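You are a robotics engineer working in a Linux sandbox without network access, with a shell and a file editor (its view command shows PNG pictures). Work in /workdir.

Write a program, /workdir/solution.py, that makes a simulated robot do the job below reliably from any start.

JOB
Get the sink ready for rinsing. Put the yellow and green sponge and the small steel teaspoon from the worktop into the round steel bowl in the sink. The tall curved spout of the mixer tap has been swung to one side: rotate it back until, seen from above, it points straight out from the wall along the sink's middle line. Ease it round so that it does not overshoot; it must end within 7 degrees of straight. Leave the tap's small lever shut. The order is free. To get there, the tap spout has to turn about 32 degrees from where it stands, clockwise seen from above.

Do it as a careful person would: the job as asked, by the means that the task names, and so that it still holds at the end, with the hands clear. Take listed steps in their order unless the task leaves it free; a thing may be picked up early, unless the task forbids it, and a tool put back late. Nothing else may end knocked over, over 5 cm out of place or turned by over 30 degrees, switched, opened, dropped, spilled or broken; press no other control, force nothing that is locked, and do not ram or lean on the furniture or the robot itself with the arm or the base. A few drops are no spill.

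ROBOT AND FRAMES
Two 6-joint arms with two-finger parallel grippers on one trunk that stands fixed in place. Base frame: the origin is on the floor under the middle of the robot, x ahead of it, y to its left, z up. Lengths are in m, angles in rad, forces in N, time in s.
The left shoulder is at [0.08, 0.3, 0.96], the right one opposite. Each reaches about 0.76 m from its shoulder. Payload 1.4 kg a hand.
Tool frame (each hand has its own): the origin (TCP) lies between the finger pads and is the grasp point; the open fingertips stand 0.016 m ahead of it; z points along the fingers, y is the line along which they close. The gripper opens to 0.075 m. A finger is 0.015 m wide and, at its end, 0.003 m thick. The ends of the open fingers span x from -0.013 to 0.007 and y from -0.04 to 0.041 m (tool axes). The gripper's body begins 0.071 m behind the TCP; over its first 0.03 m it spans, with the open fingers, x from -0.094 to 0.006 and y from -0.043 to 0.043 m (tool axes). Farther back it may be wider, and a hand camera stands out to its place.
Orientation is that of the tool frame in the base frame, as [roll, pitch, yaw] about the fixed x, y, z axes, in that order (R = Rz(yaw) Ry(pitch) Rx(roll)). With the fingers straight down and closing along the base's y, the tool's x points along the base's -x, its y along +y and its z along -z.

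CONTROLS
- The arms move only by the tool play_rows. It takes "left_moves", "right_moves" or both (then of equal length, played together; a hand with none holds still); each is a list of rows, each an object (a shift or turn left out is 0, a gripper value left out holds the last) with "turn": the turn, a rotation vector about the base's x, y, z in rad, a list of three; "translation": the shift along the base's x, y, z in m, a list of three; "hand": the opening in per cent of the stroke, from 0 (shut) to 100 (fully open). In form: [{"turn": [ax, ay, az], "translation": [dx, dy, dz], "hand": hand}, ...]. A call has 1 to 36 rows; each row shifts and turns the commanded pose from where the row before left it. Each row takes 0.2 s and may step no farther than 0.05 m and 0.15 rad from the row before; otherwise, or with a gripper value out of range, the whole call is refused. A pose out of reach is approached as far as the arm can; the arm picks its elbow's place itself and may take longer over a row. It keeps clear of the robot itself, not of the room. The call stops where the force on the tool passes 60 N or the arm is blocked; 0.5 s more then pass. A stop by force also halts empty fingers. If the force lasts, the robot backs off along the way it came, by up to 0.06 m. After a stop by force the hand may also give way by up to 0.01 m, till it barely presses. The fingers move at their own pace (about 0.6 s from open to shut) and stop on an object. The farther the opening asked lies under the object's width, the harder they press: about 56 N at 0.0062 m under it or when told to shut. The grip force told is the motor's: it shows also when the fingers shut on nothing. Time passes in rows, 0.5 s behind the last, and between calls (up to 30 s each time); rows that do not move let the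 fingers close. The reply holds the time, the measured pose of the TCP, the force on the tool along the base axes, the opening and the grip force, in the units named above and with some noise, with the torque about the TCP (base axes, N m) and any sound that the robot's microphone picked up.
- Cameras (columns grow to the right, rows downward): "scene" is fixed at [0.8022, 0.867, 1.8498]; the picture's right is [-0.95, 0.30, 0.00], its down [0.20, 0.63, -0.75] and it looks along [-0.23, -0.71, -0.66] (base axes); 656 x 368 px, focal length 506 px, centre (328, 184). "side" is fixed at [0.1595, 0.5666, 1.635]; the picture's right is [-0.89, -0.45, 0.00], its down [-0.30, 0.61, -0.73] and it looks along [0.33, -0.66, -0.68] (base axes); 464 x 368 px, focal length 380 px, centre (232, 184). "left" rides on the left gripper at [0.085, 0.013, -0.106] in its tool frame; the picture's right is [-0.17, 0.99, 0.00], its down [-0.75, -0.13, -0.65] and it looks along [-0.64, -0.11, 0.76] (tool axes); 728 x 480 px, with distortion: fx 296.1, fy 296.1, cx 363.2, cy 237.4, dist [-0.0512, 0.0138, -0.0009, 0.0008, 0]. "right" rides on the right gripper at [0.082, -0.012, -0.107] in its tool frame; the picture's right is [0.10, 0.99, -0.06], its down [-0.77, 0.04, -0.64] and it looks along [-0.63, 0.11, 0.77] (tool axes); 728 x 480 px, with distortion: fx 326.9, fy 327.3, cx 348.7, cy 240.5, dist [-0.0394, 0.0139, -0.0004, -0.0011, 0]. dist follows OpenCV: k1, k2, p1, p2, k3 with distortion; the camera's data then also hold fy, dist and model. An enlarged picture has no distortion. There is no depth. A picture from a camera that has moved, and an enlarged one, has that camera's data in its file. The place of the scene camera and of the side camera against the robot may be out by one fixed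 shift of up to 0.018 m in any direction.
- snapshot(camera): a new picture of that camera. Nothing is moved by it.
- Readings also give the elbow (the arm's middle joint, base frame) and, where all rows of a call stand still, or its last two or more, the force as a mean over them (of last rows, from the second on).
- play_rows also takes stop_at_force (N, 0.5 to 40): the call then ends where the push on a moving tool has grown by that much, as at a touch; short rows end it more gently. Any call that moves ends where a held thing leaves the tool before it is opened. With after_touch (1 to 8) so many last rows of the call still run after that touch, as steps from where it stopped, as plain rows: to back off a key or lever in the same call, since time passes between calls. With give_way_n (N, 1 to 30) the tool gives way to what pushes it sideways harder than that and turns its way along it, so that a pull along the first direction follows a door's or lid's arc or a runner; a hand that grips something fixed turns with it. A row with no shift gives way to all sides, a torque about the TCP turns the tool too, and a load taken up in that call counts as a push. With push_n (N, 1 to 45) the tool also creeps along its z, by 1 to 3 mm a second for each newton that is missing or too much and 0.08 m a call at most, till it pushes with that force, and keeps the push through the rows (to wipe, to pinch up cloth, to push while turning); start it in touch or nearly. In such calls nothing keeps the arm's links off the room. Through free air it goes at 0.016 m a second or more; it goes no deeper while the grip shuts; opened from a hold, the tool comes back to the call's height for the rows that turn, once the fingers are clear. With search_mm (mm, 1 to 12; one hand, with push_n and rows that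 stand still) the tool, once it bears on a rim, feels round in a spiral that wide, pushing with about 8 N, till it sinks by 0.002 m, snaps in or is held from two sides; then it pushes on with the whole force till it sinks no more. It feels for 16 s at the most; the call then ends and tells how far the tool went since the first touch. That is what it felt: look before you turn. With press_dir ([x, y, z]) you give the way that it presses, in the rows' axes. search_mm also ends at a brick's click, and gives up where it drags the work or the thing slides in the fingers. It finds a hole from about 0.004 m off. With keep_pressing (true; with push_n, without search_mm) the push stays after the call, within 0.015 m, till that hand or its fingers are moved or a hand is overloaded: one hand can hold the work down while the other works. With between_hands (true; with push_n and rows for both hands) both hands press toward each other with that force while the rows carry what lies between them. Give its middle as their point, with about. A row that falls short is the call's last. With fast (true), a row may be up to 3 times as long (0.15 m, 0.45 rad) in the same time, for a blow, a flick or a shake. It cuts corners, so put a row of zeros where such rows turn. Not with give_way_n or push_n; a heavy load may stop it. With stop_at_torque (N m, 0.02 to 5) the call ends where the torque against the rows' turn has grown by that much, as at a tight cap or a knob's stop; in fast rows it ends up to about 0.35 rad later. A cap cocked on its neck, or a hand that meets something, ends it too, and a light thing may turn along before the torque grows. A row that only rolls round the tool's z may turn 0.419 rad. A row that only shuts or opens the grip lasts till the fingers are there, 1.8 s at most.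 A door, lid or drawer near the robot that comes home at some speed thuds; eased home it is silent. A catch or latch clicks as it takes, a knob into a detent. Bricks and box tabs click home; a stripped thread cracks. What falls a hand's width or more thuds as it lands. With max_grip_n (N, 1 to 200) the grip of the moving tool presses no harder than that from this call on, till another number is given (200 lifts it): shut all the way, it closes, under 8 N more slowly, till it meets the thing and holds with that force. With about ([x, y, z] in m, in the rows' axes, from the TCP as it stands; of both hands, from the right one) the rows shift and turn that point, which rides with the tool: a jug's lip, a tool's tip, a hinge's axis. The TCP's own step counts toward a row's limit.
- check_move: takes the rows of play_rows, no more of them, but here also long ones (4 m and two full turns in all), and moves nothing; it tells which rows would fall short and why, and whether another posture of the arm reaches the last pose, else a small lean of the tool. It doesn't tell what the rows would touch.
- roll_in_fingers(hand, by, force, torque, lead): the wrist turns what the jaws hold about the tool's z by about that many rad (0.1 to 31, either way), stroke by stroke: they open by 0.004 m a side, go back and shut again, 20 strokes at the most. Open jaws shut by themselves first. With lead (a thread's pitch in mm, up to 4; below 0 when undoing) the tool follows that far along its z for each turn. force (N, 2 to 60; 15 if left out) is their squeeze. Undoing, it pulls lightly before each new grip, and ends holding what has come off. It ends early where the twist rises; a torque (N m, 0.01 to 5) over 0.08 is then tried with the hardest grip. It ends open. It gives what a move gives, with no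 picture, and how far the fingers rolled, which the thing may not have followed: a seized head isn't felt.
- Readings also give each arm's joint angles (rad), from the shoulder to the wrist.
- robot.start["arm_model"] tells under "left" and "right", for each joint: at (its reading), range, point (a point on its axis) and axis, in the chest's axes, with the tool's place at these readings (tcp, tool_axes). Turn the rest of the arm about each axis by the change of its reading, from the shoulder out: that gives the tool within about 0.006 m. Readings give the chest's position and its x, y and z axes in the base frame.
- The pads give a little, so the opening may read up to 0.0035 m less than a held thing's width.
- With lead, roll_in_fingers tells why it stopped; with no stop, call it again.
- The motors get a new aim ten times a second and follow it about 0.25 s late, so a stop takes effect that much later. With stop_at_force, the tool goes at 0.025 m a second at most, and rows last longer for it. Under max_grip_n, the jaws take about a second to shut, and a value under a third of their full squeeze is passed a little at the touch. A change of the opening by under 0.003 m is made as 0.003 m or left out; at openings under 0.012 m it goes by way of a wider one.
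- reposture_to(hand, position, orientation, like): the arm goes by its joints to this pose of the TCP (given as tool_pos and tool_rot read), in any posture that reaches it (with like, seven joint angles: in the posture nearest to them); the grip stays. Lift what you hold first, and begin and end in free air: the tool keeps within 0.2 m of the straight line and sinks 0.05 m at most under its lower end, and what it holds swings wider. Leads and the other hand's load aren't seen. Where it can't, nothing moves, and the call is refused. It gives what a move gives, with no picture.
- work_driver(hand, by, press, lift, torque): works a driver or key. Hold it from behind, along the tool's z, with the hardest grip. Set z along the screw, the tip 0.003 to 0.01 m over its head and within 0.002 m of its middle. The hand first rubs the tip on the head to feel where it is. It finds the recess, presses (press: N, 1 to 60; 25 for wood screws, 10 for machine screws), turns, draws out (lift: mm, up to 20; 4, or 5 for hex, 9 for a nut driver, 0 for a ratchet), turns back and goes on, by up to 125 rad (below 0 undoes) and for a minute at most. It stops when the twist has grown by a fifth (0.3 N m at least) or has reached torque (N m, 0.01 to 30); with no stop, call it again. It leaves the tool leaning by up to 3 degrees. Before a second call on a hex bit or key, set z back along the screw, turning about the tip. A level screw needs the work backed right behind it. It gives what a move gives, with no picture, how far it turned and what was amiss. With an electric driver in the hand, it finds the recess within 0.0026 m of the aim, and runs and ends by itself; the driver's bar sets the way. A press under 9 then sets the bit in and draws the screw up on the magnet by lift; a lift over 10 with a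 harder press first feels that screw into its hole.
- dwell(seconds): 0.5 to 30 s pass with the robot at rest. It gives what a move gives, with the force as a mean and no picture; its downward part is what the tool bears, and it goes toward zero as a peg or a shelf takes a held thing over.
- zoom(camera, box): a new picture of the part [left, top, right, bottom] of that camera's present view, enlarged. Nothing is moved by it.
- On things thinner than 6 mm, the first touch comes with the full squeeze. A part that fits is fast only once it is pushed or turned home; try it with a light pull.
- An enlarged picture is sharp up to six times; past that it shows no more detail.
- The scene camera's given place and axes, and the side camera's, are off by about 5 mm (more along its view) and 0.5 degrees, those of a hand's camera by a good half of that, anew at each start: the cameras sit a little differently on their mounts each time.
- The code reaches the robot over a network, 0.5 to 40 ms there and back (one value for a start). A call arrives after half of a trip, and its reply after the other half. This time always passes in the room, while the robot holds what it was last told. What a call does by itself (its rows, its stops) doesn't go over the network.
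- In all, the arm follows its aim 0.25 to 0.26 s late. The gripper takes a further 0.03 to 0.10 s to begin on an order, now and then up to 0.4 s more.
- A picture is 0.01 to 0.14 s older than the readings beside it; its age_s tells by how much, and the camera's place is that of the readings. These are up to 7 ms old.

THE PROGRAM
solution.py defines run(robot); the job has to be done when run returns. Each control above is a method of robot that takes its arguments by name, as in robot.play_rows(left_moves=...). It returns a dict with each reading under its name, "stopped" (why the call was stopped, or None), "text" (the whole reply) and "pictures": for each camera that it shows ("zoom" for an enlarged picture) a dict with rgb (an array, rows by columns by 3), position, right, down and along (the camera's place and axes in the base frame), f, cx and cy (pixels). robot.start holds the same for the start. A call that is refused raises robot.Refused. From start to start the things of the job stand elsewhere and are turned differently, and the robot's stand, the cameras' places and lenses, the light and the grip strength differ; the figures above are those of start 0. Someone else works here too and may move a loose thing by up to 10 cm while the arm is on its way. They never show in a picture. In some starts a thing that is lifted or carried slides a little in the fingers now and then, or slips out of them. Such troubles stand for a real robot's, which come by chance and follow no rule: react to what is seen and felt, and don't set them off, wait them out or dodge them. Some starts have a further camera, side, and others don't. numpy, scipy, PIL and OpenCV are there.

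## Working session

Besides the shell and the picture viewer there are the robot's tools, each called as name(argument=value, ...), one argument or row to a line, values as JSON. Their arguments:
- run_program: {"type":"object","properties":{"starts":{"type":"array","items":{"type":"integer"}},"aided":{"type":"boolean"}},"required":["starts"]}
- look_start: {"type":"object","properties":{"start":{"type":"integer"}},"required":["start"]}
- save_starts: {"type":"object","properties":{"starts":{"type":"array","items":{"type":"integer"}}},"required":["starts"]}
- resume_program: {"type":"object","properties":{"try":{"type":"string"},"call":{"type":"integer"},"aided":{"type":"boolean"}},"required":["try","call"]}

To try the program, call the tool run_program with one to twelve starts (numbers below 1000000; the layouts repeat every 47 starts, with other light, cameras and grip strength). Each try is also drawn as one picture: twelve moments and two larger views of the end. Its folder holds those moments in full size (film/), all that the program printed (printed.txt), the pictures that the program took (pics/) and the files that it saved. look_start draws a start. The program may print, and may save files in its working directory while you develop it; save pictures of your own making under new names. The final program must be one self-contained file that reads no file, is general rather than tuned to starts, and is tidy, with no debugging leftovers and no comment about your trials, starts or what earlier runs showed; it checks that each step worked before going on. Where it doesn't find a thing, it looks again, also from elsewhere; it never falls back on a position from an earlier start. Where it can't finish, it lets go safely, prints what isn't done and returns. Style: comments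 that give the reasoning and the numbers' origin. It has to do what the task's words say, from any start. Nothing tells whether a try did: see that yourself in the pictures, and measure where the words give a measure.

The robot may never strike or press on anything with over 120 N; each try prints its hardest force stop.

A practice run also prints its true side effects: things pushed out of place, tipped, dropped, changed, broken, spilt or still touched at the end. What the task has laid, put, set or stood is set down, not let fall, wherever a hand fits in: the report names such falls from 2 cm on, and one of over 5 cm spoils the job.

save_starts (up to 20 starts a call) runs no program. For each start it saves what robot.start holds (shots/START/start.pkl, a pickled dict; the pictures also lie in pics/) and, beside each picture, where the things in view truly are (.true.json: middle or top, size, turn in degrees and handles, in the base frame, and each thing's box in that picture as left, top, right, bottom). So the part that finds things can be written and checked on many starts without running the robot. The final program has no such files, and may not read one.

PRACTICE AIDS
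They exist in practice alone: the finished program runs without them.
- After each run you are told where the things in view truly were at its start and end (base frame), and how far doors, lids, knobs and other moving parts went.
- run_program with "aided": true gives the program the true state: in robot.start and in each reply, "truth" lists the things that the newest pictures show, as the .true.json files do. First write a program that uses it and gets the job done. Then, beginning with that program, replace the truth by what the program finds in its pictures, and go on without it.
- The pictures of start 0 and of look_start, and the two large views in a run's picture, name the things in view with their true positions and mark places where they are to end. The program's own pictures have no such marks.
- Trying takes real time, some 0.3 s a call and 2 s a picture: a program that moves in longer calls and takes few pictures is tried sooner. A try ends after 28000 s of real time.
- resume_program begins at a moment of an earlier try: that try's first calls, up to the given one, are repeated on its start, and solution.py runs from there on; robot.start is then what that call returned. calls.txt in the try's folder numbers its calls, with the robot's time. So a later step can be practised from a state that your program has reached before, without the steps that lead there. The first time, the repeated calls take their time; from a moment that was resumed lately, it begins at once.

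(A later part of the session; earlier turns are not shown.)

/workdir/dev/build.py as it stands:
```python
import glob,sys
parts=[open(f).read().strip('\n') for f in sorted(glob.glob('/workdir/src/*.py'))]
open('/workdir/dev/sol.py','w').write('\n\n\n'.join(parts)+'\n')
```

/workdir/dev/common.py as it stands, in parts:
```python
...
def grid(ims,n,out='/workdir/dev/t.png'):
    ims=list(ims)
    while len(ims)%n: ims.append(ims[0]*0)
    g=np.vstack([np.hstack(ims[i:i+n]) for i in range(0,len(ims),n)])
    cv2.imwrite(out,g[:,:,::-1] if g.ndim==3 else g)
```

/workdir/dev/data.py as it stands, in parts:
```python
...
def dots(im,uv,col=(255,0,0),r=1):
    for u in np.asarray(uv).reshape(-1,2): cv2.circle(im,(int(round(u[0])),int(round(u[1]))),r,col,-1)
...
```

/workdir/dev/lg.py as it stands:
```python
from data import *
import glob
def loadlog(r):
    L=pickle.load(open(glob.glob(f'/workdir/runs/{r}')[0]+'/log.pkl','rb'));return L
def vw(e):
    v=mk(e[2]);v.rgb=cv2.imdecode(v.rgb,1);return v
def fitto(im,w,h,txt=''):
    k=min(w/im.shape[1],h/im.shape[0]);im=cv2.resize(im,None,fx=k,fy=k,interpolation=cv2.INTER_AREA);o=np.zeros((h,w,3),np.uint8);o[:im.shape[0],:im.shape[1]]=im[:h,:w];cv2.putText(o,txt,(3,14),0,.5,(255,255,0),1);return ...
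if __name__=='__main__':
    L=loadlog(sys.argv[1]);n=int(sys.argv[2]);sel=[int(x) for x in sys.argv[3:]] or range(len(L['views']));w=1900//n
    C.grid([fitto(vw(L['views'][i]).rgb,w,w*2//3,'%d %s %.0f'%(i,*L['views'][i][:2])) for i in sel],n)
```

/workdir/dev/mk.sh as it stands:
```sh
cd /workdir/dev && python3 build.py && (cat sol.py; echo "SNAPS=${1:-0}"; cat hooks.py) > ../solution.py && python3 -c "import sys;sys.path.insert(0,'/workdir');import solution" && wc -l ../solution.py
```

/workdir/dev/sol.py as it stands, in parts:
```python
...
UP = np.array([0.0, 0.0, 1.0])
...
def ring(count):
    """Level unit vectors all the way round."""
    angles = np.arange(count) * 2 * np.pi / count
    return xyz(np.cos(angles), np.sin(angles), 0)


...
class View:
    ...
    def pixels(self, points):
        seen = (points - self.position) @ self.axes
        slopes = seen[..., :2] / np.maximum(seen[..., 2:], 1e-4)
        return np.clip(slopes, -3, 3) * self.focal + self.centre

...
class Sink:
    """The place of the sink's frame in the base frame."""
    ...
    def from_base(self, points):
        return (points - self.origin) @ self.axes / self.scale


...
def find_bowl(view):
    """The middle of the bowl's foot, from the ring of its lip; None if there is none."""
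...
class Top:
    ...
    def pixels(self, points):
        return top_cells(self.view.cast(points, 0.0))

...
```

run_program(
  starts=[7,16,22,8],
  aided=true,
)

```text
start 7: the program ran to its end; ended at 86 s after 41 calls; force stops 0; side effects: none; picture: runs/011_start7/film.png
truly, at the start (base frame, m): sponge middle [0.393, 0.055, 0.958]; steel mixing bowl middle [0.747, 0.333, 0.831], turned 156.0 degrees; teaspoon middle [0.575, -0.154, 0.949], turned -151.0 degrees; tap spout middle [0.865, 0.263, 1.221], turned to 32.0 degrees (shut 0.0, open 60.0); dish brush middle [0.395, -0.476, 0.961], turned -79.0 degrees; kettle base plug middle [0.531, -0.616, 1.116], turned 173.0 degrees; kettle base cord middle [0.586, -0.556, 0.974]; kettle switch middle [0.601, -0.407, 0.98], turned to 0.0 degrees (shut 0.0, open 14.0); top drawer middle [0.551, -0.317, 0.807], slid to 0.0 (shut 0.0, open 0.488)
truly, at the end (base frame, m): sponge middle [0.393, 0.055, 0.958]; steel mixing bowl middle [0.747, 0.333, 0.831], turned 156.0 degrees; teaspoon middle [0.575, -0.154, 0.949], turned -151.0 degrees; tap spout middle [0.865, 0.263, 1.221], turned to 32.0 degrees (shut 0.0, open 60.0); dish brush middle [0.395, -0.476, 0.961], turned -79.0 degrees; top drawer middle [0.551, -0.317, 0.807], slid to 0.0 (shut 0.0, open 0.488); kettle switch middle [0.601, -0.407, 0.98], turned to 0.0 degrees (shut 0.0, open 14.0); spray bottle trigger middle [0.731, -0.111, 1.173], turned to -0.0 degrees (shut 0.0, open 20.0); spray bottle middle [0.753, -0.141, 1.08], turned -53.0 degrees; kettle base cord middle [0.586, -0.556, 0.974]; kettle base plug middle [0.531, -0.616, 1.116], turned 173.0 degrees
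truly, parts that move: tap spout turns from 0 (shut) to 60 (open) degrees: 32 at the start, 32 to 32 on the way, 32 at the end; kettle switch turns from 0 (shut) to 14 (open) degrees: 0 at the start, 0 to 0 on the way, 0 at the end; top drawer slides from 0 (shut) to 488 (open) mm: 0 at the start, 0 to 0 on the way, 0 at the end; kettle lid turns from 0 (shut) to 82 (open) degrees: -0 at the start, -0 to -0 on the way, -0 at the end; spray bottle trigger turns from 0 (shut) to 20 (open) degrees: -0 at the start, -0 to -0 on the way, -0 at the end; washing-up liquid pump slides from 0 (shut) to 13 (open) mm: -0 at the start, -0 to -0 on the way, -0 at the end; second drawer slides from 0 (shut) to 488 (open) mm: 0 at the start, 0 to 0 on the way, 0 at the end
tion.py", line 1816, in run
    try: _run(_Rob(robot))
         ~~~~^^^^^^^^^^^^^
  File "solution.py", line 1741, in run
    step()
    ~~~~^^
  File "solution.py", line 1736, in <lambda>
    steps = {"sponge into the bowl": lambda: job.put_in_bowl("sponge"),
                                             ~~~~~~~~~~~~~~~^^^^^^^^^^
  File "solution.py", line 1665, in put_in_bowl
    self.transfer(name)
    ~~~~~~~~~~~~~^^^^^^
  File "solution.py", line 1647, in transfer
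    hand, plan = self.hover(self.find(name))
                 ^^^^^^^^^^
AttributeError: 'Job' object has no attribute 'hover'

start 16: the program ran to its end; ended at 85 s after 48 calls; force stops 0; side effects: none; picture: runs/011_start16/film.png
truly, at the start (base frame, m): sponge middle [0.417, -0.275, 0.901]; steel mixing bowl middle [0.681, 0.085, 0.78], turned 170.0 degrees; teaspoon middle [0.474, -0.392, 0.892], turned -143.0 degrees; tap spout middle [0.857, 0.021, 1.152], turned to 32.0 degrees (shut 0.0, open 60.0); dish brush middle [0.441, -0.575, 0.904], turned -143.0 degrees; top drawer middle [0.563, -0.535, 0.757], slid to 0.0 (shut 0.0, open 0.465); kettle switch middle [0.611, -0.62, 0.923], turned to 0.0 degrees (shut 0.0, open 14.0); second drawer middle [0.563, -0.535, 0.616], slid to 0.0 (shut 0.0, open 0.465); kettle base cord middle [0.599, -0.762, 0.917]
truly, at the end (base frame, m): sponge middle [0.417, -0.275, 0.901]; steel mixing bowl middle [0.681, 0.085, 0.78], turned 170.0 degrees; teaspoon middle [0.474, -0.392, 0.892], turned -143.0 degrees; tap spout middle [0.857, 0.021, 1.152], turned to 32.0 degrees (shut 0.0, open 60.0); dish brush middle [0.441, -0.575, 0.904], turned -143.0 degrees; spray bottle trigger middle [0.684, -0.32, 1.106], turned to -0.0 degrees (shut 0.0, open 20.0); spray bottle middle [0.668, -0.353, 1.017], turned -115.0 degrees
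truly, parts that move: tap spout turns from 0 (shut) to 60 (open) degrees: 32 at the start, 32 to 32 on the way, 32 at the end; top drawer slides from 0 (shut) to 465 (open) mm: 0 at the start, 0 to 0 on the way, 0 at the end; kettle switch turns from 0 (shut) to 14 (open) degrees: 0 at the start, 0 to 0 on the way, 0 at the end; second drawer slides from 0 (shut) to 465 (open) mm: 0 at the start, 0 to 0 on the way, 0 at the end; spray bottle trigger turns from 0 (shut) to 20 (open) degrees: -0 at the start, -0 to -0 on the way, -0 at the end; kettle lid turns from 0 (shut) to 82 (open) degrees: -0 at the start, -0 to -0 on the way, -0 at the end; washing-up liquid pump slides from 0 (shut) to 13 (open) mm: -0 at the start, -0 to -0 on the way, -0 at the end; tap lever turns from 0 (shut) to 40 (open) degrees: 0 at the start, 0 to 0 on the way, 0 at the end
tion.py", line 1816, in run
    try: _run(_Rob(robot))
         ~~~~^^^^^^^^^^^^^
  File "solution.py", line 1741, in run
    step()
    ~~~~^^
  File "solution.py", line 1736, in <lambda>
    steps = {"sponge into the bowl": lambda: job.put_in_bowl("sponge"),
                                             ~~~~~~~~~~~~~~~^^^^^^^^^^
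  File "solution.py", line 1665, in put_in_bowl
    self.transfer(name)
    ~~~~~~~~~~~~~^^^^^^
  File "solution.py", line 1647, in transfer
    hand, plan = self.hover(self.find(name))
                 ^^^^^^^^^^
AttributeError: 'Job' object has no attribute 'hover'

start 22: the program ran to its end; ended at 100 s after 47 calls; force stops 0; side effects: none; picture: runs/011_start22/film.png
truly, at the start (base frame, m): sponge middle [0.478, 0.097, 0.93]; steel mixing bowl middle [0.663, 0.395, 0.806], turned -63.0 degrees; teaspoon middle [0.737, -0.014, 0.921], turned 17.0 degrees; tap spout middle [0.826, 0.463, 1.186], turned to 32.0 degrees (shut 0.0, open 60.0); dish brush middle [0.569, -0.311, 0.933], turned -59.0 degrees; top drawer middle [0.658, -0.156, 0.782], slid to 0.0 (shut 0.0, open 0.475); kettle switch middle [0.725, -0.231, 0.952], turned to 0.0 degrees (shut 0.0, open 14.0); kettle base cord middle [0.744, -0.375, 0.946]
truly, at the end (base frame, m): sponge middle [0.478, 0.097, 0.93]; steel mixing bowl middle [0.663, 0.395, 0.806], turned -63.0 degrees; teaspoon middle [0.737, -0.014, 0.921], turned 17.0 degrees; tap spout middle [0.826, 0.463, 1.186], turned to 32.0 degrees (shut 0.0, open 60.0); spray bottle middle [0.787, 0.088, 1.049], turned -112.0 degrees; spray bottle trigger middle [0.801, 0.122, 1.139], turned to -0.0 degrees (shut 0.0, open 20.0); dish brush middle [0.569, -0.311, 0.933], turned -59.0 degrees; top drawer middle [0.658, -0.156, 0.782], slid to 0.0 (shut 0.0, open 0.475); washing-up liquid middle [0.93, 0.158, 0.987], turned -32.0 degrees; washing-up liquid pump middle [0.923, 0.147, 1.093], slid to -0.0 (shut 0.0, open 0.013)
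truly, parts that move: tap spout turns from 0 (shut) to 60 (open) degrees: 32 at the start, 32 to 32 on the way, 32 at the end; top drawer slides from 0 (shut) to 475 (open) mm: 0 at the start, 0 to 0 on the way, 0 at the end; kettle switch turns from 0 (shut) to 14 (open) degrees: 0 at the start, 0 to 0 on the way, 0 at the end; kettle lid turns from 0 (shut) to 82 (open) degrees: -0 at the start, -0 to -0 on the way, -0 at the end; spray bottle trigger turns from 0 (shut) to 20 (open) degrees: -0 at the start, -0 to -0 on the way, -0 at the end; washing-up liquid pump slides from 0 (shut) to 13 (open) mm: -0 at the start, -0 to -0 on the way, -0 at the end; tap lever turns from 0 (shut) to 40 (open) degrees: 0 at the start, 0 to 0 on the way, 0 at the end
tion.py", line 1816, in run
    try: _run(_Rob(robot))
         ~~~~^^^^^^^^^^^^^
  File "solution.py", line 1741, in run
    step()
    ~~~~^^
  File "solution.py", line 1736, in <lambda>
    steps = {"sponge into the bowl": lambda: job.put_in_bowl("sponge"),
                                             ~~~~~~~~~~~~~~~^^^^^^^^^^
  File "solution.py", line 1665, in put_in_bowl
    self.transfer(name)
    ~~~~~~~~~~~~~^^^^^^
  File "solution.py", line 1647, in transfer
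    hand, plan = self.hover(self.find(name))
                 ^^^^^^^^^^
AttributeError: 'Job' object has no attribute 'hover'

start 8: the program ran to its end; ended at 91 s after 41 calls; force stops 0; side effects: none; picture: runs/011_start8/film.png
truly, at the start (base frame, m): sponge middle [0.6, 0.074, 0.937]; steel mixing bowl middle [0.544, 0.593, 0.811], turned -58.0 degrees; teaspoon middle [0.678, 0.23, 0.927], turned -6.0 degrees; tap spout middle [0.638, 0.704, 1.198], turned to 32.0 degrees (shut 0.0, open 60.0)
truly, at the end (base frame, m): sponge middle [0.6, 0.074, 0.937]; steel mixing bowl middle [0.544, 0.593, 0.811], turned -58.0 degrees; teaspoon middle [0.678, 0.23, 0.927], turned -6.0 degrees; tap spout middle [0.638, 0.704, 1.198], turned to 32.0 degrees (shut 0.0, open 60.0); spray bottle middle [0.831, 0.362, 1.058], turned -38.0 degrees; spray bottle trigger middle [0.802, 0.385, 1.15], turned to -0.0 degrees (shut 0.0, open 20.0); washing-up liquid middle [0.87, 0.481, 0.995], turned -22.0 degrees; washing-up liquid pump middle [0.866, 0.47, 1.103], slid to -0.0 (shut 0.0, open 0.013); tap lever middle [0.701, 0.733, 0.993], turned to 0.0 degrees (shut 0.0, open 40.0)
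truly, parts that move: tap spout turns from 0 (shut) to 60 (open) degrees: 32 at the start, 32 to 32 on the way, 32 at the end; spray bottle trigger turns from 0 (shut) to 20 (open) degrees: -0 at the start, -0 to -0 on the way, -0 at the end; top drawer slides from 0 (shut) to 485 (open) mm: 0 at the start, 0 to 0 on the way, 0 at the end; kettle switch turns from 0 (shut) to 14 (open) degrees: 0 at the start, 0 to 0 on the way, 0 at the end; kettle lid turns from 0 (shut) to 82 (open) degrees: -0 at the start, -0 to -0 on the way, -0 at the end; washing-up liquid pump slides from 0 (shut) to 13 (open) mm: -0 at the start, -0 to -0 on the way, -0 at the end; tap lever turns from 0 (shut) to 40 (open) degrees: 0 at the start, 0 to 0 on the way, 0 at the end
tion.py", line 1816, in run
    try: _run(_Rob(robot))
         ~~~~^^^^^^^^^^^^^
  File "solution.py", line 1741, in run
    step()
    ~~~~^^
  File "solution.py", line 1736, in <lambda>
    steps = {"sponge into the bowl": lambda: job.put_in_bowl("sponge"),
                                             ~~~~~~~~~~~~~~~^^^^^^^^^^
  File "solution.py", line 1665, in put_in_bowl
    self.transfer(name)
    ~~~~~~~~~~~~~^^^^^^
  File "solution.py", line 1647, in transfer
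    hand, plan = self.hover(self.find(name))
                 ^^^^^^^^^^
AttributeError: 'Job' object has no attribute 'hover'
```

```bash
cd /workdir && sed -i 's/self.hover(self.find/self.approach(self.find/' src/h_job.py && cat > dev/lint.py <<'E'
import ast,builtins,sys,collections
src=open('/workdir/dev/sol.py').read();t=ast.parse(src)
N=list(ast.walk(t))
st={n.id for n in N if isinstance(n,ast.Name) and not isinstance(n.ctx,ast.Load)}|{n.name for n in N if isinstance(n,(ast.FunctionDef,ast.ClassDef,ast.ExceptHandler))}|{n.arg for n in N if isinstance(n,ast.arg)}|{(a.asname or a.name) for n in N if isinstance(n,(ast.Import,ast.ImportFrom)) for a in n.names}
ld={n.id for n in N if isinstance(n,ast.Name) and isinstance(n.ctx,ast.Load)};al={n.attr for n in N if isinstance(n,ast.Attribute) and isinstance(n.ctx,ast.Load)}
at={n.attr for n in N if isinstance(n,ast.Attribute) and isinstance(n.ctx,ast.Store)}
own={n.attr for n in N if isinstance(n,ast.Attribute) and ast.unparse(n.value) in('self','job','arm','self.room','room','planner','self.planner','self.calibration','self.arms[hand]')}
print('undefined',ld-st-set(dir(builtins)),own-at-st,'unused',(st|at)-ld-al-{'_','__init__','__getattr__','run',None},'long',[i+1 for i,l in enumerate(src.split('\n')) if len(l)>104][:12])
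E
sed -i 's/python3 build.py \&\&/python3 build.py \&\& python3 lint.py \&\&/' dev/mk.sh && bash dev/mk.sh 1
```

```text
undefined set() {'min'} unused set() long [770, 771, 1062, 1063, 1113, 1155, 1168, 1195, 1207, 1225, 1228, 1571]
1820 ../solution.py
```

run_program(
  starts=[7,16,22],
  aided=true,
)

```text
start 7: the program ran to its end; ended at 526 s after 251 calls; force stops 0; side effects: none; picture: runs/012_start7/film.png
truly, at the start (base frame, m): sponge middle [0.393, 0.055, 0.958]; steel mixing bowl middle [0.747, 0.333, 0.831], turned 156.0 degrees; teaspoon middle [0.575, -0.154, 0.949], turned -151.0 degrees; tap spout middle [0.865, 0.263, 1.221], turned to 32.0 degrees (shut 0.0, open 60.0); dish brush middle [0.395, -0.476, 0.961], turned -79.0 degrees; kettle base plug middle [0.531, -0.616, 1.116], turned 173.0 degrees; kettle base cord middle [0.586, -0.556, 0.974]; kettle switch middle [0.601, -0.407, 0.98], turned to 0.0 degrees (shut 0.0, open 14.0); top drawer middle [0.551, -0.317, 0.807], slid to 0.0 (shut 0.0, open 0.488)
truly, at the end (base frame, m): sponge middle [0.759, 0.326, 0.792]; steel mixing bowl middle [0.745, 0.331, 0.831], turned 155.0 degrees; teaspoon middle [0.745, 0.31, 0.81], turned -84.0 degrees; tap spout middle [0.857, 0.304, 1.221], turned to 1.3 degrees (shut 0.0, open 60.0); dish brush middle [0.395, -0.476, 0.961], turned -79.0 degrees; top drawer middle [0.551, -0.317, 0.807], slid to 0.0 (shut 0.0, open 0.488); kettle switch middle [0.601, -0.407, 0.98], turned to 0.0 degrees (shut 0.0, open 14.0); kettle base cord middle [0.586, -0.556, 0.974]; kettle base plug middle [0.531, -0.616, 1.116], turned 173.0 degrees
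truly, parts that move: tap spout turns from 0 (shut) to 60 (open) degrees: 32 at the start, 1.3 to 32.4 on the way, 1.3 at the end; kettle switch turns from 0 (shut) to 14 (open) degrees: 0 at the start, 0 to 0 on the way, 0 at the end; top drawer slides from 0 (shut) to 488 (open) mm: 0 at the start, 0 to 0 on the way, 0 at the end; kettle lid turns from 0 (shut) to 82 (open) degrees: -0 at the start, -0 to -0 on the way, -0 at the end; spray bottle trigger turns from 0 (shut) to 20 (open) degrees: -0 at the start, -0 to -0 on the way, -0 at the end; washing-up liquid pump slides from 0 (shut) to 13 (open) mm: -0 at the start, -0 to -0 on the way, -0 at the end; tap lever turns from 0 (shut) to 40 (open) degrees: 0 at the start, 0 to 0 on the way, 0 at the end; second drawer slides from 0 (shut) to 488 (open) mm: 0 at the start, 0 to 0 on the way, 0 at the end
Done: sponge into the bowl.
Trying again: the teaspoon no longer lies where it was seen.
Done: teaspoon into the bowl.
Done: spout straight.

start 16: the program ran to its end; ended at 562 s after 310 calls; force stops 0; side effects: none; picture: runs/012_start16/film.png
truly, at the start (base frame, m): sponge middle [0.417, -0.275, 0.901]; steel mixing bowl middle [0.681, 0.085, 0.78], turned 170.0 degrees; teaspoon middle [0.474, -0.392, 0.892], turned -143.0 degrees; tap spout middle [0.857, 0.021, 1.152], turned to 32.0 degrees (shut 0.0, open 60.0); dish brush middle [0.441, -0.575, 0.904], turned -143.0 degrees; top drawer middle [0.563, -0.535, 0.757], slid to 0.0 (shut 0.0, open 0.465); kettle switch middle [0.611, -0.62, 0.923], turned to 0.0 degrees (shut 0.0, open 14.0); second drawer middle [0.563, -0.535, 0.616], slid to 0.0 (shut 0.0, open 0.465); kettle base cord middle [0.599, -0.762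, 0.917]
truly, at the end (base frame, m): sponge middle [0.686, 0.109, 0.748]; steel mixing bowl middle [0.68, 0.085, 0.78], turned 170.0 degrees; teaspoon middle [0.699, 0.11, 0.769], turned -66.0 degrees; tap spout middle [0.849, 0.06, 1.152], turned to 1.4 degrees (shut 0.0, open 60.0); dish brush middle [0.441, -0.575, 0.904], turned -143.0 degrees; spray bottle middle [0.668, -0.353, 1.017], turned -115.0 degrees
truly, parts that move: tap spout turns from 0 (shut) to 60 (open) degrees: 32 at the start, 1.4 to 32 on the way, 1.4 at the end; top drawer slides from 0 (shut) to 465 (open) mm: 0 at the start, 0 to 0 on the way, 0 at the end; kettle switch turns from 0 (shut) to 14 (open) degrees: 0 at the start, 0 to 0 on the way, 0 at the end; second drawer slides from 0 (shut) to 465 (open) mm: 0 at the start, 0 to 0 on the way, 0 at the end; spray bottle trigger turns from 0 (shut) to 20 (open) degrees: -0 at the start, -0 to -0 on the way, -0 at the end; kettle lid turns from 0 (shut) to 82 (open) degrees: -0 at the start, -0 to -0 on the way, -0 at the end; washing-up liquid pump slides from 0 (shut) to 13 (open) mm: -0 at the start, -0 to -0 on the way, -0 at the end; tap lever turns from 0 (shut) to 40 (open) degrees: 0 at the start, 0 to 0 on the way, 0 at the end
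Done: sponge into the bowl.
Done: teaspoon into the bowl.
Done: spout straight.

start 22: the program ran to its end; ended at 734 s after 397 calls; force stops 0; side effects: none; picture: runs/012_start22/film.png
truly, at the start (base frame, m): sponge middle [0.478, 0.097, 0.93]; steel mixing bowl middle [0.663, 0.395, 0.806], turned -63.0 degrees; teaspoon middle [0.737, -0.014, 0.921], turned 17.0 degrees; tap spout middle [0.826, 0.463, 1.186], turned to 32.0 degrees (shut 0.0, open 60.0); dish brush middle [0.569, -0.311, 0.933], turned -59.0 degrees; top drawer middle [0.658, -0.156, 0.782], slid to 0.0 (shut 0.0, open 0.475); kettle switch middle [0.725, -0.231, 0.952], turned to 0.0 degrees (shut 0.0, open 14.0); kettle base cord middle [0.744, -0.375, 0.946]
truly, at the end (base frame, m): sponge middle [0.662, 0.41, 0.769]; steel mixing bowl middle [0.663, 0.395, 0.806], turned -63.0 degrees; teaspoon middle [0.737, -0.015, 0.921], turned 20.0 degrees; tap spout middle [0.81, 0.5, 1.186], turned to 2.1 degrees (shut 0.0, open 60.0); dish brush middle [0.569, -0.311, 0.933], turned -59.0 degrees
truly, parts that move: tap spout turns from 0 (shut) to 60 (open) degrees: 32 at the start, 2.1 to 33.4 on the way, 2.1 at the end; top drawer slides from 0 (shut) to 475 (open) mm: 0 at the start, 0 to 0 on the way, 0 at the end; kettle switch turns from 0 (shut) to 14 (open) degrees: 0 at the start, 0 to 0 on the way, 0 at the end; kettle lid turns from 0 (shut) to 82 (open) degrees: -0 at the start, -0 to -0 on the way, -0 at the end; spray bottle trigger turns from 0 (shut) to 20 (open) degrees: -0 at the start, -0 to -0 on the way, -0 at the end; washing-up liquid pump slides from 0 (shut) to 13 (open) mm: -0 at the start, -0 to -0 on the way, -0 at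 the end; tap lever turns from 0 (shut) to 40 (open) degrees: 0 at the start, 0 to 0 on the way, 0 at the end; second drawer slides from 0 (shut) to 475 (open) mm: 0 at the start, 0 to 0 on the way, 0 at the end
Done: sponge into the bowl.
Trying again: the teaspoon no longer lies where it was seen.
Trying again: the teaspoon no longer lies where it was seen.
Trying again: the teaspoon no longer lies where it was seen.
Trying again: the teaspoon is not in the left hand.
Trying again: the teaspoon no longer lies where it was seen.
Trying again: the teaspoon no longer lies where it was seen.
Trying again: no hand can get a safe grip on the teaspoon.
Not done: teaspoon into the bowl, since the teaspoon is not seen in the bowl.
Done: spout straight.
```

```bash
cd /workdir && cat > dev/tr.sh <<'E'
# usage: tr.sh run pattern
grep -E "$2" /workdir/runs/$1/trace.txt | sed -E 's/array//g; s/ +/ /g; s/\[ /[/g' | cut -c1-${3:-120}
E
bash dev/tr.sh 012_start22 "choose|TROUBLE|!!|spout|fingers \w+ 0|real|sweep"; echo; bash dev/tr.sh 012_start7 "choose|TROUBLE|!!|spout|fingers \w+ 0|real|release"; echo;  bash dev/tr.sh 012_start16 "choose|TROUBLE|!!|spout|fingers \w+ 0|real|release"; grep -B1 TROUBLE runs/012_start{7,22}/trace.txt -h | grep find | cut -c1-100
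cd dev; cat > tv.py <<'E'
from lg import *
# views taken just before each TROUBLE of the given runs
ims=[]
for r in sys.argv[1:]:
    L=loadlog(r)
    for l in open(f'/workdir/runs/{r}/trace.txt'):
        if 'TROUBLE' in l:
            t=float(l.split()[0]);i=max(i for i,e in enumerate(L['views']) if e[1]<=t+.5)
            ims.append(fitto(vw(L['views'][i]).rgb,560,373,'%s %d %s %.0f'%(r,i,*L['views'][i][:2])))
C.grid(ims[:9],3)
E
python3 tv.py 012_start7 012_start22
```

```text
 13 spout 32.5 32.5/0.63 true 32.0
 120 choose sponge left direct 1.7 along 16 pitch 11 lean 7
 169 fingers left 0 8 miss [-0.4 -0.4 2.9] 0.3 F [3.3 -2.3 1.1] w 49.7 4.6
 216 choose teaspoon left direct 4.9 along -48 pitch 46 lean -29
 257 TROUBLE the teaspoon no longer lies where it was seen
 280 choose teaspoon left direct 5.5 along -48 pitch 46 lean -30
 321 TROUBLE the teaspoon no longer lies where it was seen
 344 choose teaspoon left direct 5.2 along -48 pitch 46 lean -30
 385 TROUBLE the teaspoon no longer lies where it was seen
 407 choose teaspoon left direct 9.5 along -48 pitch 46 lean -32
 477 fingers left 0 30 miss [1.1 -0.3 2.2] 0.3 F [-3. 2.3 0.1] w 0.0 10.5
 482 TROUBLE the teaspoon is not in the left hand
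 499 choose teaspoon left direct 11.5 along -48 pitch 46 lean -32
 540 TROUBLE the teaspoon no longer lies where it was seen
 563 choose teaspoon left direct 11.9 along -48 pitch 46 lean -32
 604 TROUBLE the teaspoon no longer lies where it was seen
 626 TROUBLE no hand can get a safe grip on the teaspoon
 660 TROUBLE the teaspoon is not seen in the bowl
 660 spout 32.5 -34.0/0.01 32.5/0.66 32.5/0.62 true 32.0
 660 sweep left 0.0 [-11.3 2.7 92. ] [232.4 4.5]
 660 sweep right 206.2 [37.1 43.4 109.8] [222. -10.]
 695 fingers left 0 8 miss [0.7 0.2 1.8] 0.6 F [-1.3 0.1 1.1] w 22.5 10.5
 734 spout 2.5 -43.0/0.10 2.5/0.88 2.5/0.41 true 2.1
 734 real 1371s

 8 spout 32.0 32.0/0.48 true 32.0
 101 choose sponge left direct 5.0 along 25 pitch 20 lean -7
 159 fingers left 0 8 miss [-1.7 -1. -2. ] 0.5 F [-0.4 1.3 1.6] w 52.4 5.2
 164 release 4.3 fall 22 [18.5 -20.1] [40.7 6.6 -100.3]
 200 choose teaspoon right relay 0.8 along -9 pitch 36 lean 0
 235 TROUBLE the teaspoon no longer lies where it was seen
 256 choose teaspoon right relay 1.6 along 11 pitch 40 lean -0
 318 fingers right 0 30 miss [2.8 1.4 5.4] 0.9 F [-3. -1.5 0.7] w 5.0 29.4
 357 choose teaspoon left direct 0.7 along 12 pitch 20 lean -14
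 412 fingers left 0 30 miss [-0.9 0.6 2. ] 0.3 F [-4.4 4. 0.5] w 5.2 30.4
 416 release 0.5 fall 6 [13.7 -35.9] [41. 3.1 -91. ]
 451 spout 32.0 4.5/0.07 32.0/0.81 31.5/0.45 true 32.0
 487 fingers left 0 8 miss [-0.2 -1. 0.7] 0.2 F [-3.1 -0.6 0.2] w 23.6 5.3
 526 spout 2.0 -40.0/0.08 2.0/0.93 1.0/0.41 true 1.3
 526 real 1166s

 14 spout 32.5 32.5/0.59 true 32.0
 106 choose sponge right relay 3.2 along 7 pitch 40 lean -1
 162 fingers right 0 8 miss [0.9 -0.5 -0.8] 0.1 F [-0.7 -1.2 2.1] w 51.6 5.3
 202 choose sponge left direct 3.4 along 27 pitch 48 lean 11
 247 fingers left 0 8 miss [3.2 -2.3 4.4] 1.4 F [-4.2 5.6 -0.3] w 35.8 5.7
 250 release 1.8 fall 13 [0.6 22.6] [32. -9.4 47.4]
 291 choose teaspoon right relay 0.5 along -8 pitch 12 lean -1
 355 fingers right 0 30 miss [1.4 -1. 2.3] 0.5 F [0.6 -0.7 2. ] w 6.0 28.3
 395 choose teaspoon left direct 0.1 along -16 pitch 35 lean 7
 449 fingers left 0 30 miss [1.8 -3. 2.1] 0.8 F [4. -4. 3.3] w 6.6 47.7
 452 release 0.0 fall 2 [7.2 20.3] [33.7 -3.9 65.4]
 482 spout 33.0 60.5/0.08 51.5/-0.02 33.0/0.57 true 32.0
 521 fingers left 0 8 miss [0.8 0.2 -1.6] 0.7 F [-2.7 1.8 0.6] w 22.4 6.5
 562 spout 2.5 -17.0/0.13 3.5/0.21 2.5/0.52 true 1.4
 562 real 1169s
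 235 find teaspoon None  [0.53, 0.53, 0.34]
 257 find teaspoon None  [0.34, 0.29, 0.17]
 321 find teaspoon None  [0.35, 0.23, 0.19]
 385 find teaspoon None  [0.35, 0.23, 0.2]
 540 find teaspoon None  [0.45, 0.21, 0.21]
 604 find teaspoon None  [0.28, 0.27, 0.18]
 626 find teaspoon (array([-202.4, -500.3]), 16) err [ 2.2 -0.5] [0.97, 0.96, 0.96]
 660 find teaspoon (array([-205.4, -497.2]), 17) err [-0.7  2.6] [0.72, 0.6, 0.57]
```

View /workdir/dev/t.png

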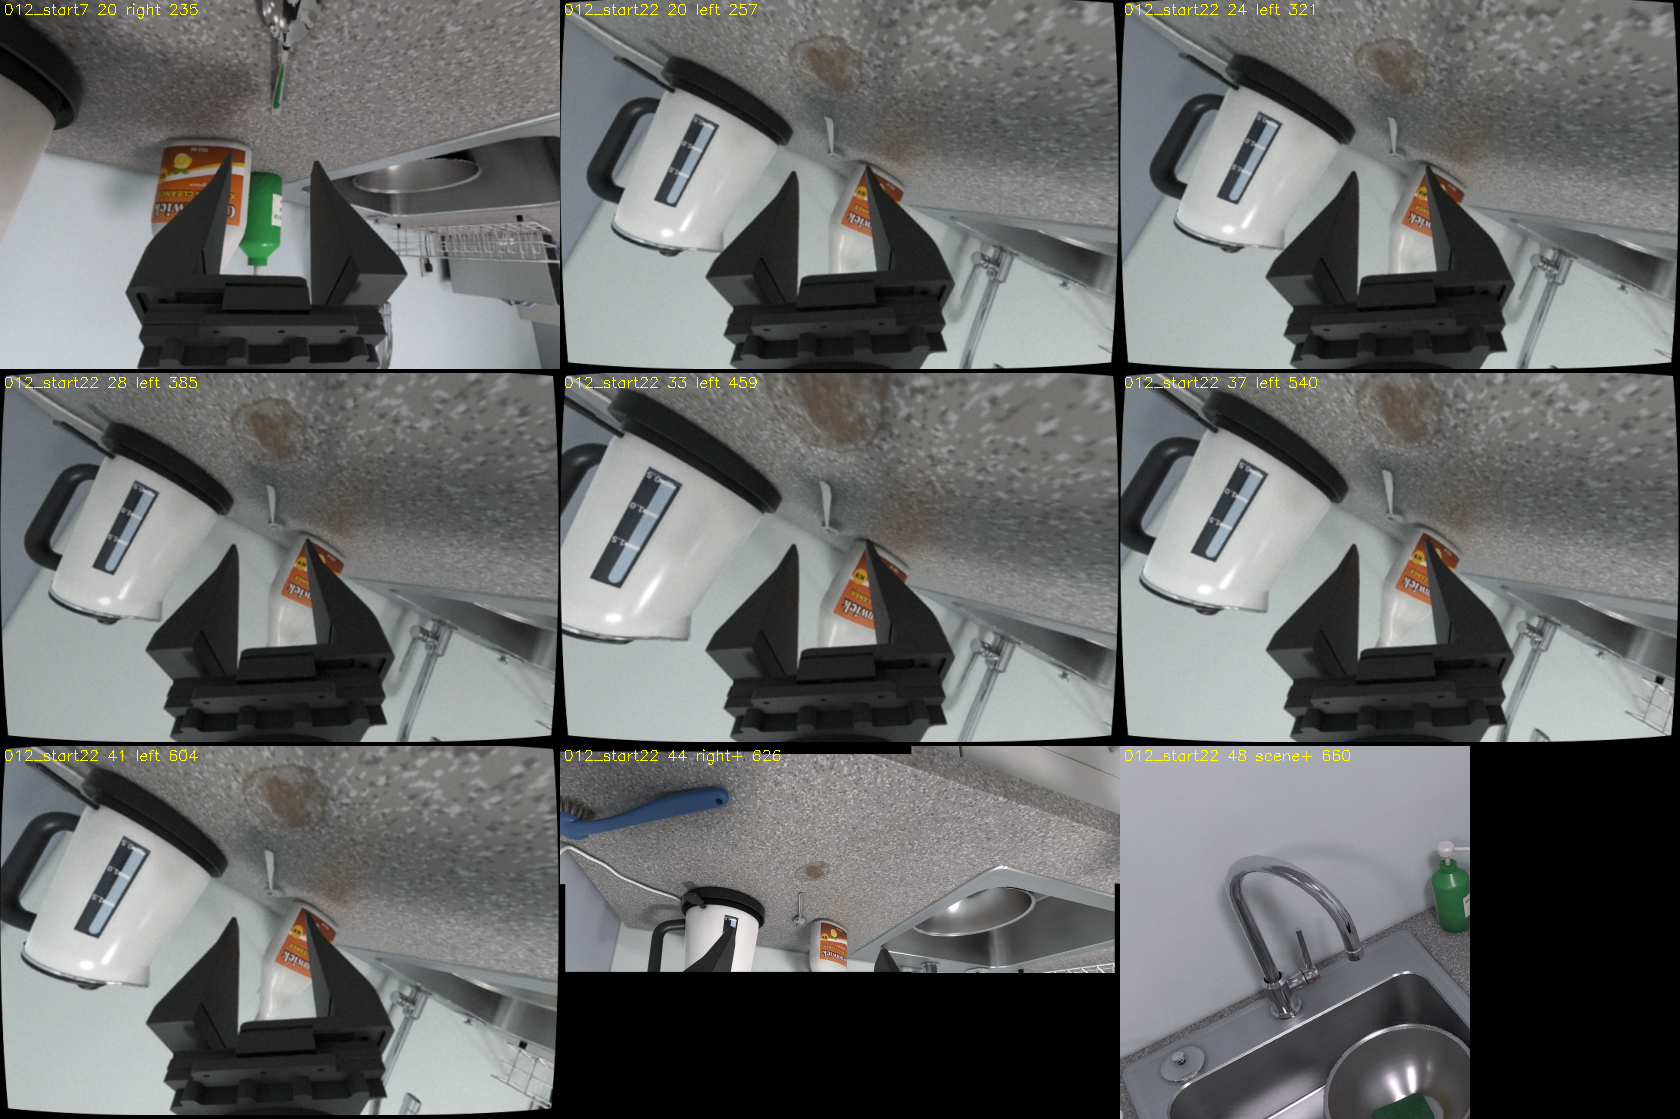

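```bash
cd /workdir/dev && cat > o12.py <<'E'
from lg import *
ims=[]
for r in sys.argv[1:]:
    L=loadlog(r);T=Sink(*L['T']);V=L['views']
    for i,e in enumerate(V):
        if e[0]=='grip' and V[i-1][0]=='scene+' and e[2]['position'][2]<.22 and e[1]-V[i-1][1]<3:
            v=vw(e);b=find_bowl(v);s=find_bowl(vw(V[i-1]));t=T.from_base(np.array(e[3]['steel mixing bowl']['centre']))
            print(r,i,'hand-scene',b is not None and (b-s)[:2]*1e3,'scene-true',(s-t)[:2]*1e3,'sink',(L['sink']-L['T'])*1e3)
            im=v.rgb.copy();dots(im,v.pixels(s+.1277*ring(60)+.124*UP),r=2);ims.append(fitto(im,470,313,r))
C.grid(ims,4)
E
python3 o12.py 010_start0 012_start7 012_start16 012_start22; bash tr.sh 012_start7 "steer|fingers|follow" | sed -n '/^ *41[0-9]/,$p' | cut -c1-90
```

```text
010_start0 15 hand-scene [-4.5  4.5] scene-true [0.9 2. ] sink [-8.5  6.   2.   6.9 -1.4]
010_start0 29 hand-scene [ 2.3 -5.3] scene-true [0.9 2. ] sink [-8.5  6.   2.   6.9 -1.4]
012_start7 15 hand-scene [3.  2.3] scene-true [ 1.4 -0.2] sink [-9.8  3.3  2.8  2.8 -0.1]
012_start7 36 hand-scene [3.8 2.3] scene-true [0.2 1. ] sink [-9.8  3.3  2.8  2.8 -0.1]
012_start16 23 hand-scene [-12.    6.8] scene-true [-0.1  2.2] sink [ 0.6  5.9  6.8 -5.4  4.3]
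012_start16 40 hand-scene [-10.5   7.5] scene-true [-0.1  1.4] sink [ 0.6  5.9  6.8 -5.4  4.3]
012_start22 15 hand-scene [ 0.8 -2.3] scene-true [-1.   3.3] sink [-14.3  22.3   0.9  29.8  -1.9]
 410 steer left [0.4 -1.4 -4.7] miss [-1.2 0.7 3.5] 0.5 F [-2.3 2.4 1.7] w 26.0
 412 fingers left 0 30 miss [-0.9 0.6 2. ] 0.3 F [-4.4 4. 0.5] w 5.2 30.4
 416 follow left 0.04 miss [-2.3 0.3 1.5] 0.3 F [-3.8 4.3 -3.4] w 5.2
 428 follow left 0.1 miss [-1.2 3.4 3.8] 0.4 F [-9.4 0.1 -2.3] w 5.2
 430 steer left [0. 0. 0.] miss [-1.2 0.9 9.8] 0.8 F [0.4 -0.7 0.6] w 5.2
 432 steer left [1.2 -0.9 -9.8] miss [0.5 1.3 -2.5] 0.3 F [-1.6 0.4 1.5] w 5.2
 434 steer left [0.7 -2.1 -7.3] miss [-1.9 0.2 -3.4] 0.8 F [-2.6 0.5 0.9] w 5.2
 436 steer left [2.6 -2.4 -4. ] miss [-0.1 -0.7 -0.3] 0.2 F [-8.9 1.1 -0.1] w 5.2
 438 steer left [2.8 -1.7 -3.7] miss [-0.6 -0.4 0.4] 0.3 F [-7.7 -1.2 0.5] w 5.2
 440 steer left [3.4 -1.2 -4. ] miss [5.1 0.4 7.7] 1.3 F [-1.4 0.2 2. ] w 5.2
 442 fingers left 26 200 miss [6.3 0.4 7.1] 1.8 F [0. 1. 2.3] w 26.2 0.2
 444 follow left 0.1 miss [-0.7 2.4 -10.8] 0.8 F [1. 0.7 -1.3] w 26.2
 466 fingers left 62 200 miss [2.1 1.9 3.5] 0.7 F [1.7 0.3 2.5] w 62.2 0.0
 474 steer left [0. 0. 0.] miss [-3.6 -0.5 5. ] 0.9 F [-6.8 1.4 -1.3] w 62.2
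 477 steer left [3.6 0.5 -5. ] miss [0.1 0.9 0.3] 0.1 F [-7. 0.8 -2.4] w 62.2
 480 steer left [3.5 -0.5 -5.4] miss [0.8 0.4 0.4] 0.2 F [-8.4 1.5 -2.5] w 62.2
 483 steer left [2.7 -0.9 -5.8] miss [-1.1 -1.5 1.4] 0.3 F [-7.6 0.7 -1.6] w 62.2
 487 fingers left 0 8 miss [-0.2 -1. 0.7] 0.2 F [-3.1 -0.6 0.2] w 23.6 5.3
 490 steer left [2.7 -0.9 -5.8] miss [3. -8.4 0.3] 0.6 F [4.9 -3.3 1. ] w 23.6
 493 steer left [-0.3 7.5 -6.1] miss [1.9 -5.4 0.9] 1.9 F [4.2 -2.7 1.4] w 23.6
 496 steer left [-2.2 12.8 -6.9] miss [0.2 -3. 0.5] 0.9 F [4.9 -3.7 1.7] w 23.6
 498 steer left [-2.4 15.8 -7.4] miss [-0.2 1. 0.5] 0.2 F [6.5 -2.1 1.6] w 23.4
 501 steer left [-2.2 14.8 -7.9] miss [-0.1 -1.6 0.4] 0.3 F [5.6 -2.4 2.8] w 23.4
 503 steer left [-2.1 16.4 -8.3] miss [-0.5 3.7 0.2] 0.2 F [8.2 -1.6 3.3] w 23.4
 506 steer left [-1.5 12.7 -8.4] miss [-0.3 -1.3 0.1] 0.3 F [6.8 -1.7 2.7] w 23.4
 508 steer left [-1.2 14. -8.6] miss [0.1 0.9 0.5] 0.4 F [7.2 -2. 3. ] w 23.4
 511 steer left [-1.4 13.1 -9. ] miss [-1.3 -0.1 0.1] 0.2 F [3.8 -0.8 0.2] w 23.4
 513 steer left [-0.1 13.1 -9.1] miss [-1.2 -2. 0.2] 0.3 F [0.1 -2.5 0.5] w 23.4
 515 fingers left 62 200 miss [-1.5 10.6 -2.8] 1.7 F [-2.7 -0.4 -0.6] w 62.4 0.0
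 520 follow left 0.04 miss [4.1 1. -7.9] 1.3 F [5.5 -0.2 0.5] w 62.4
```

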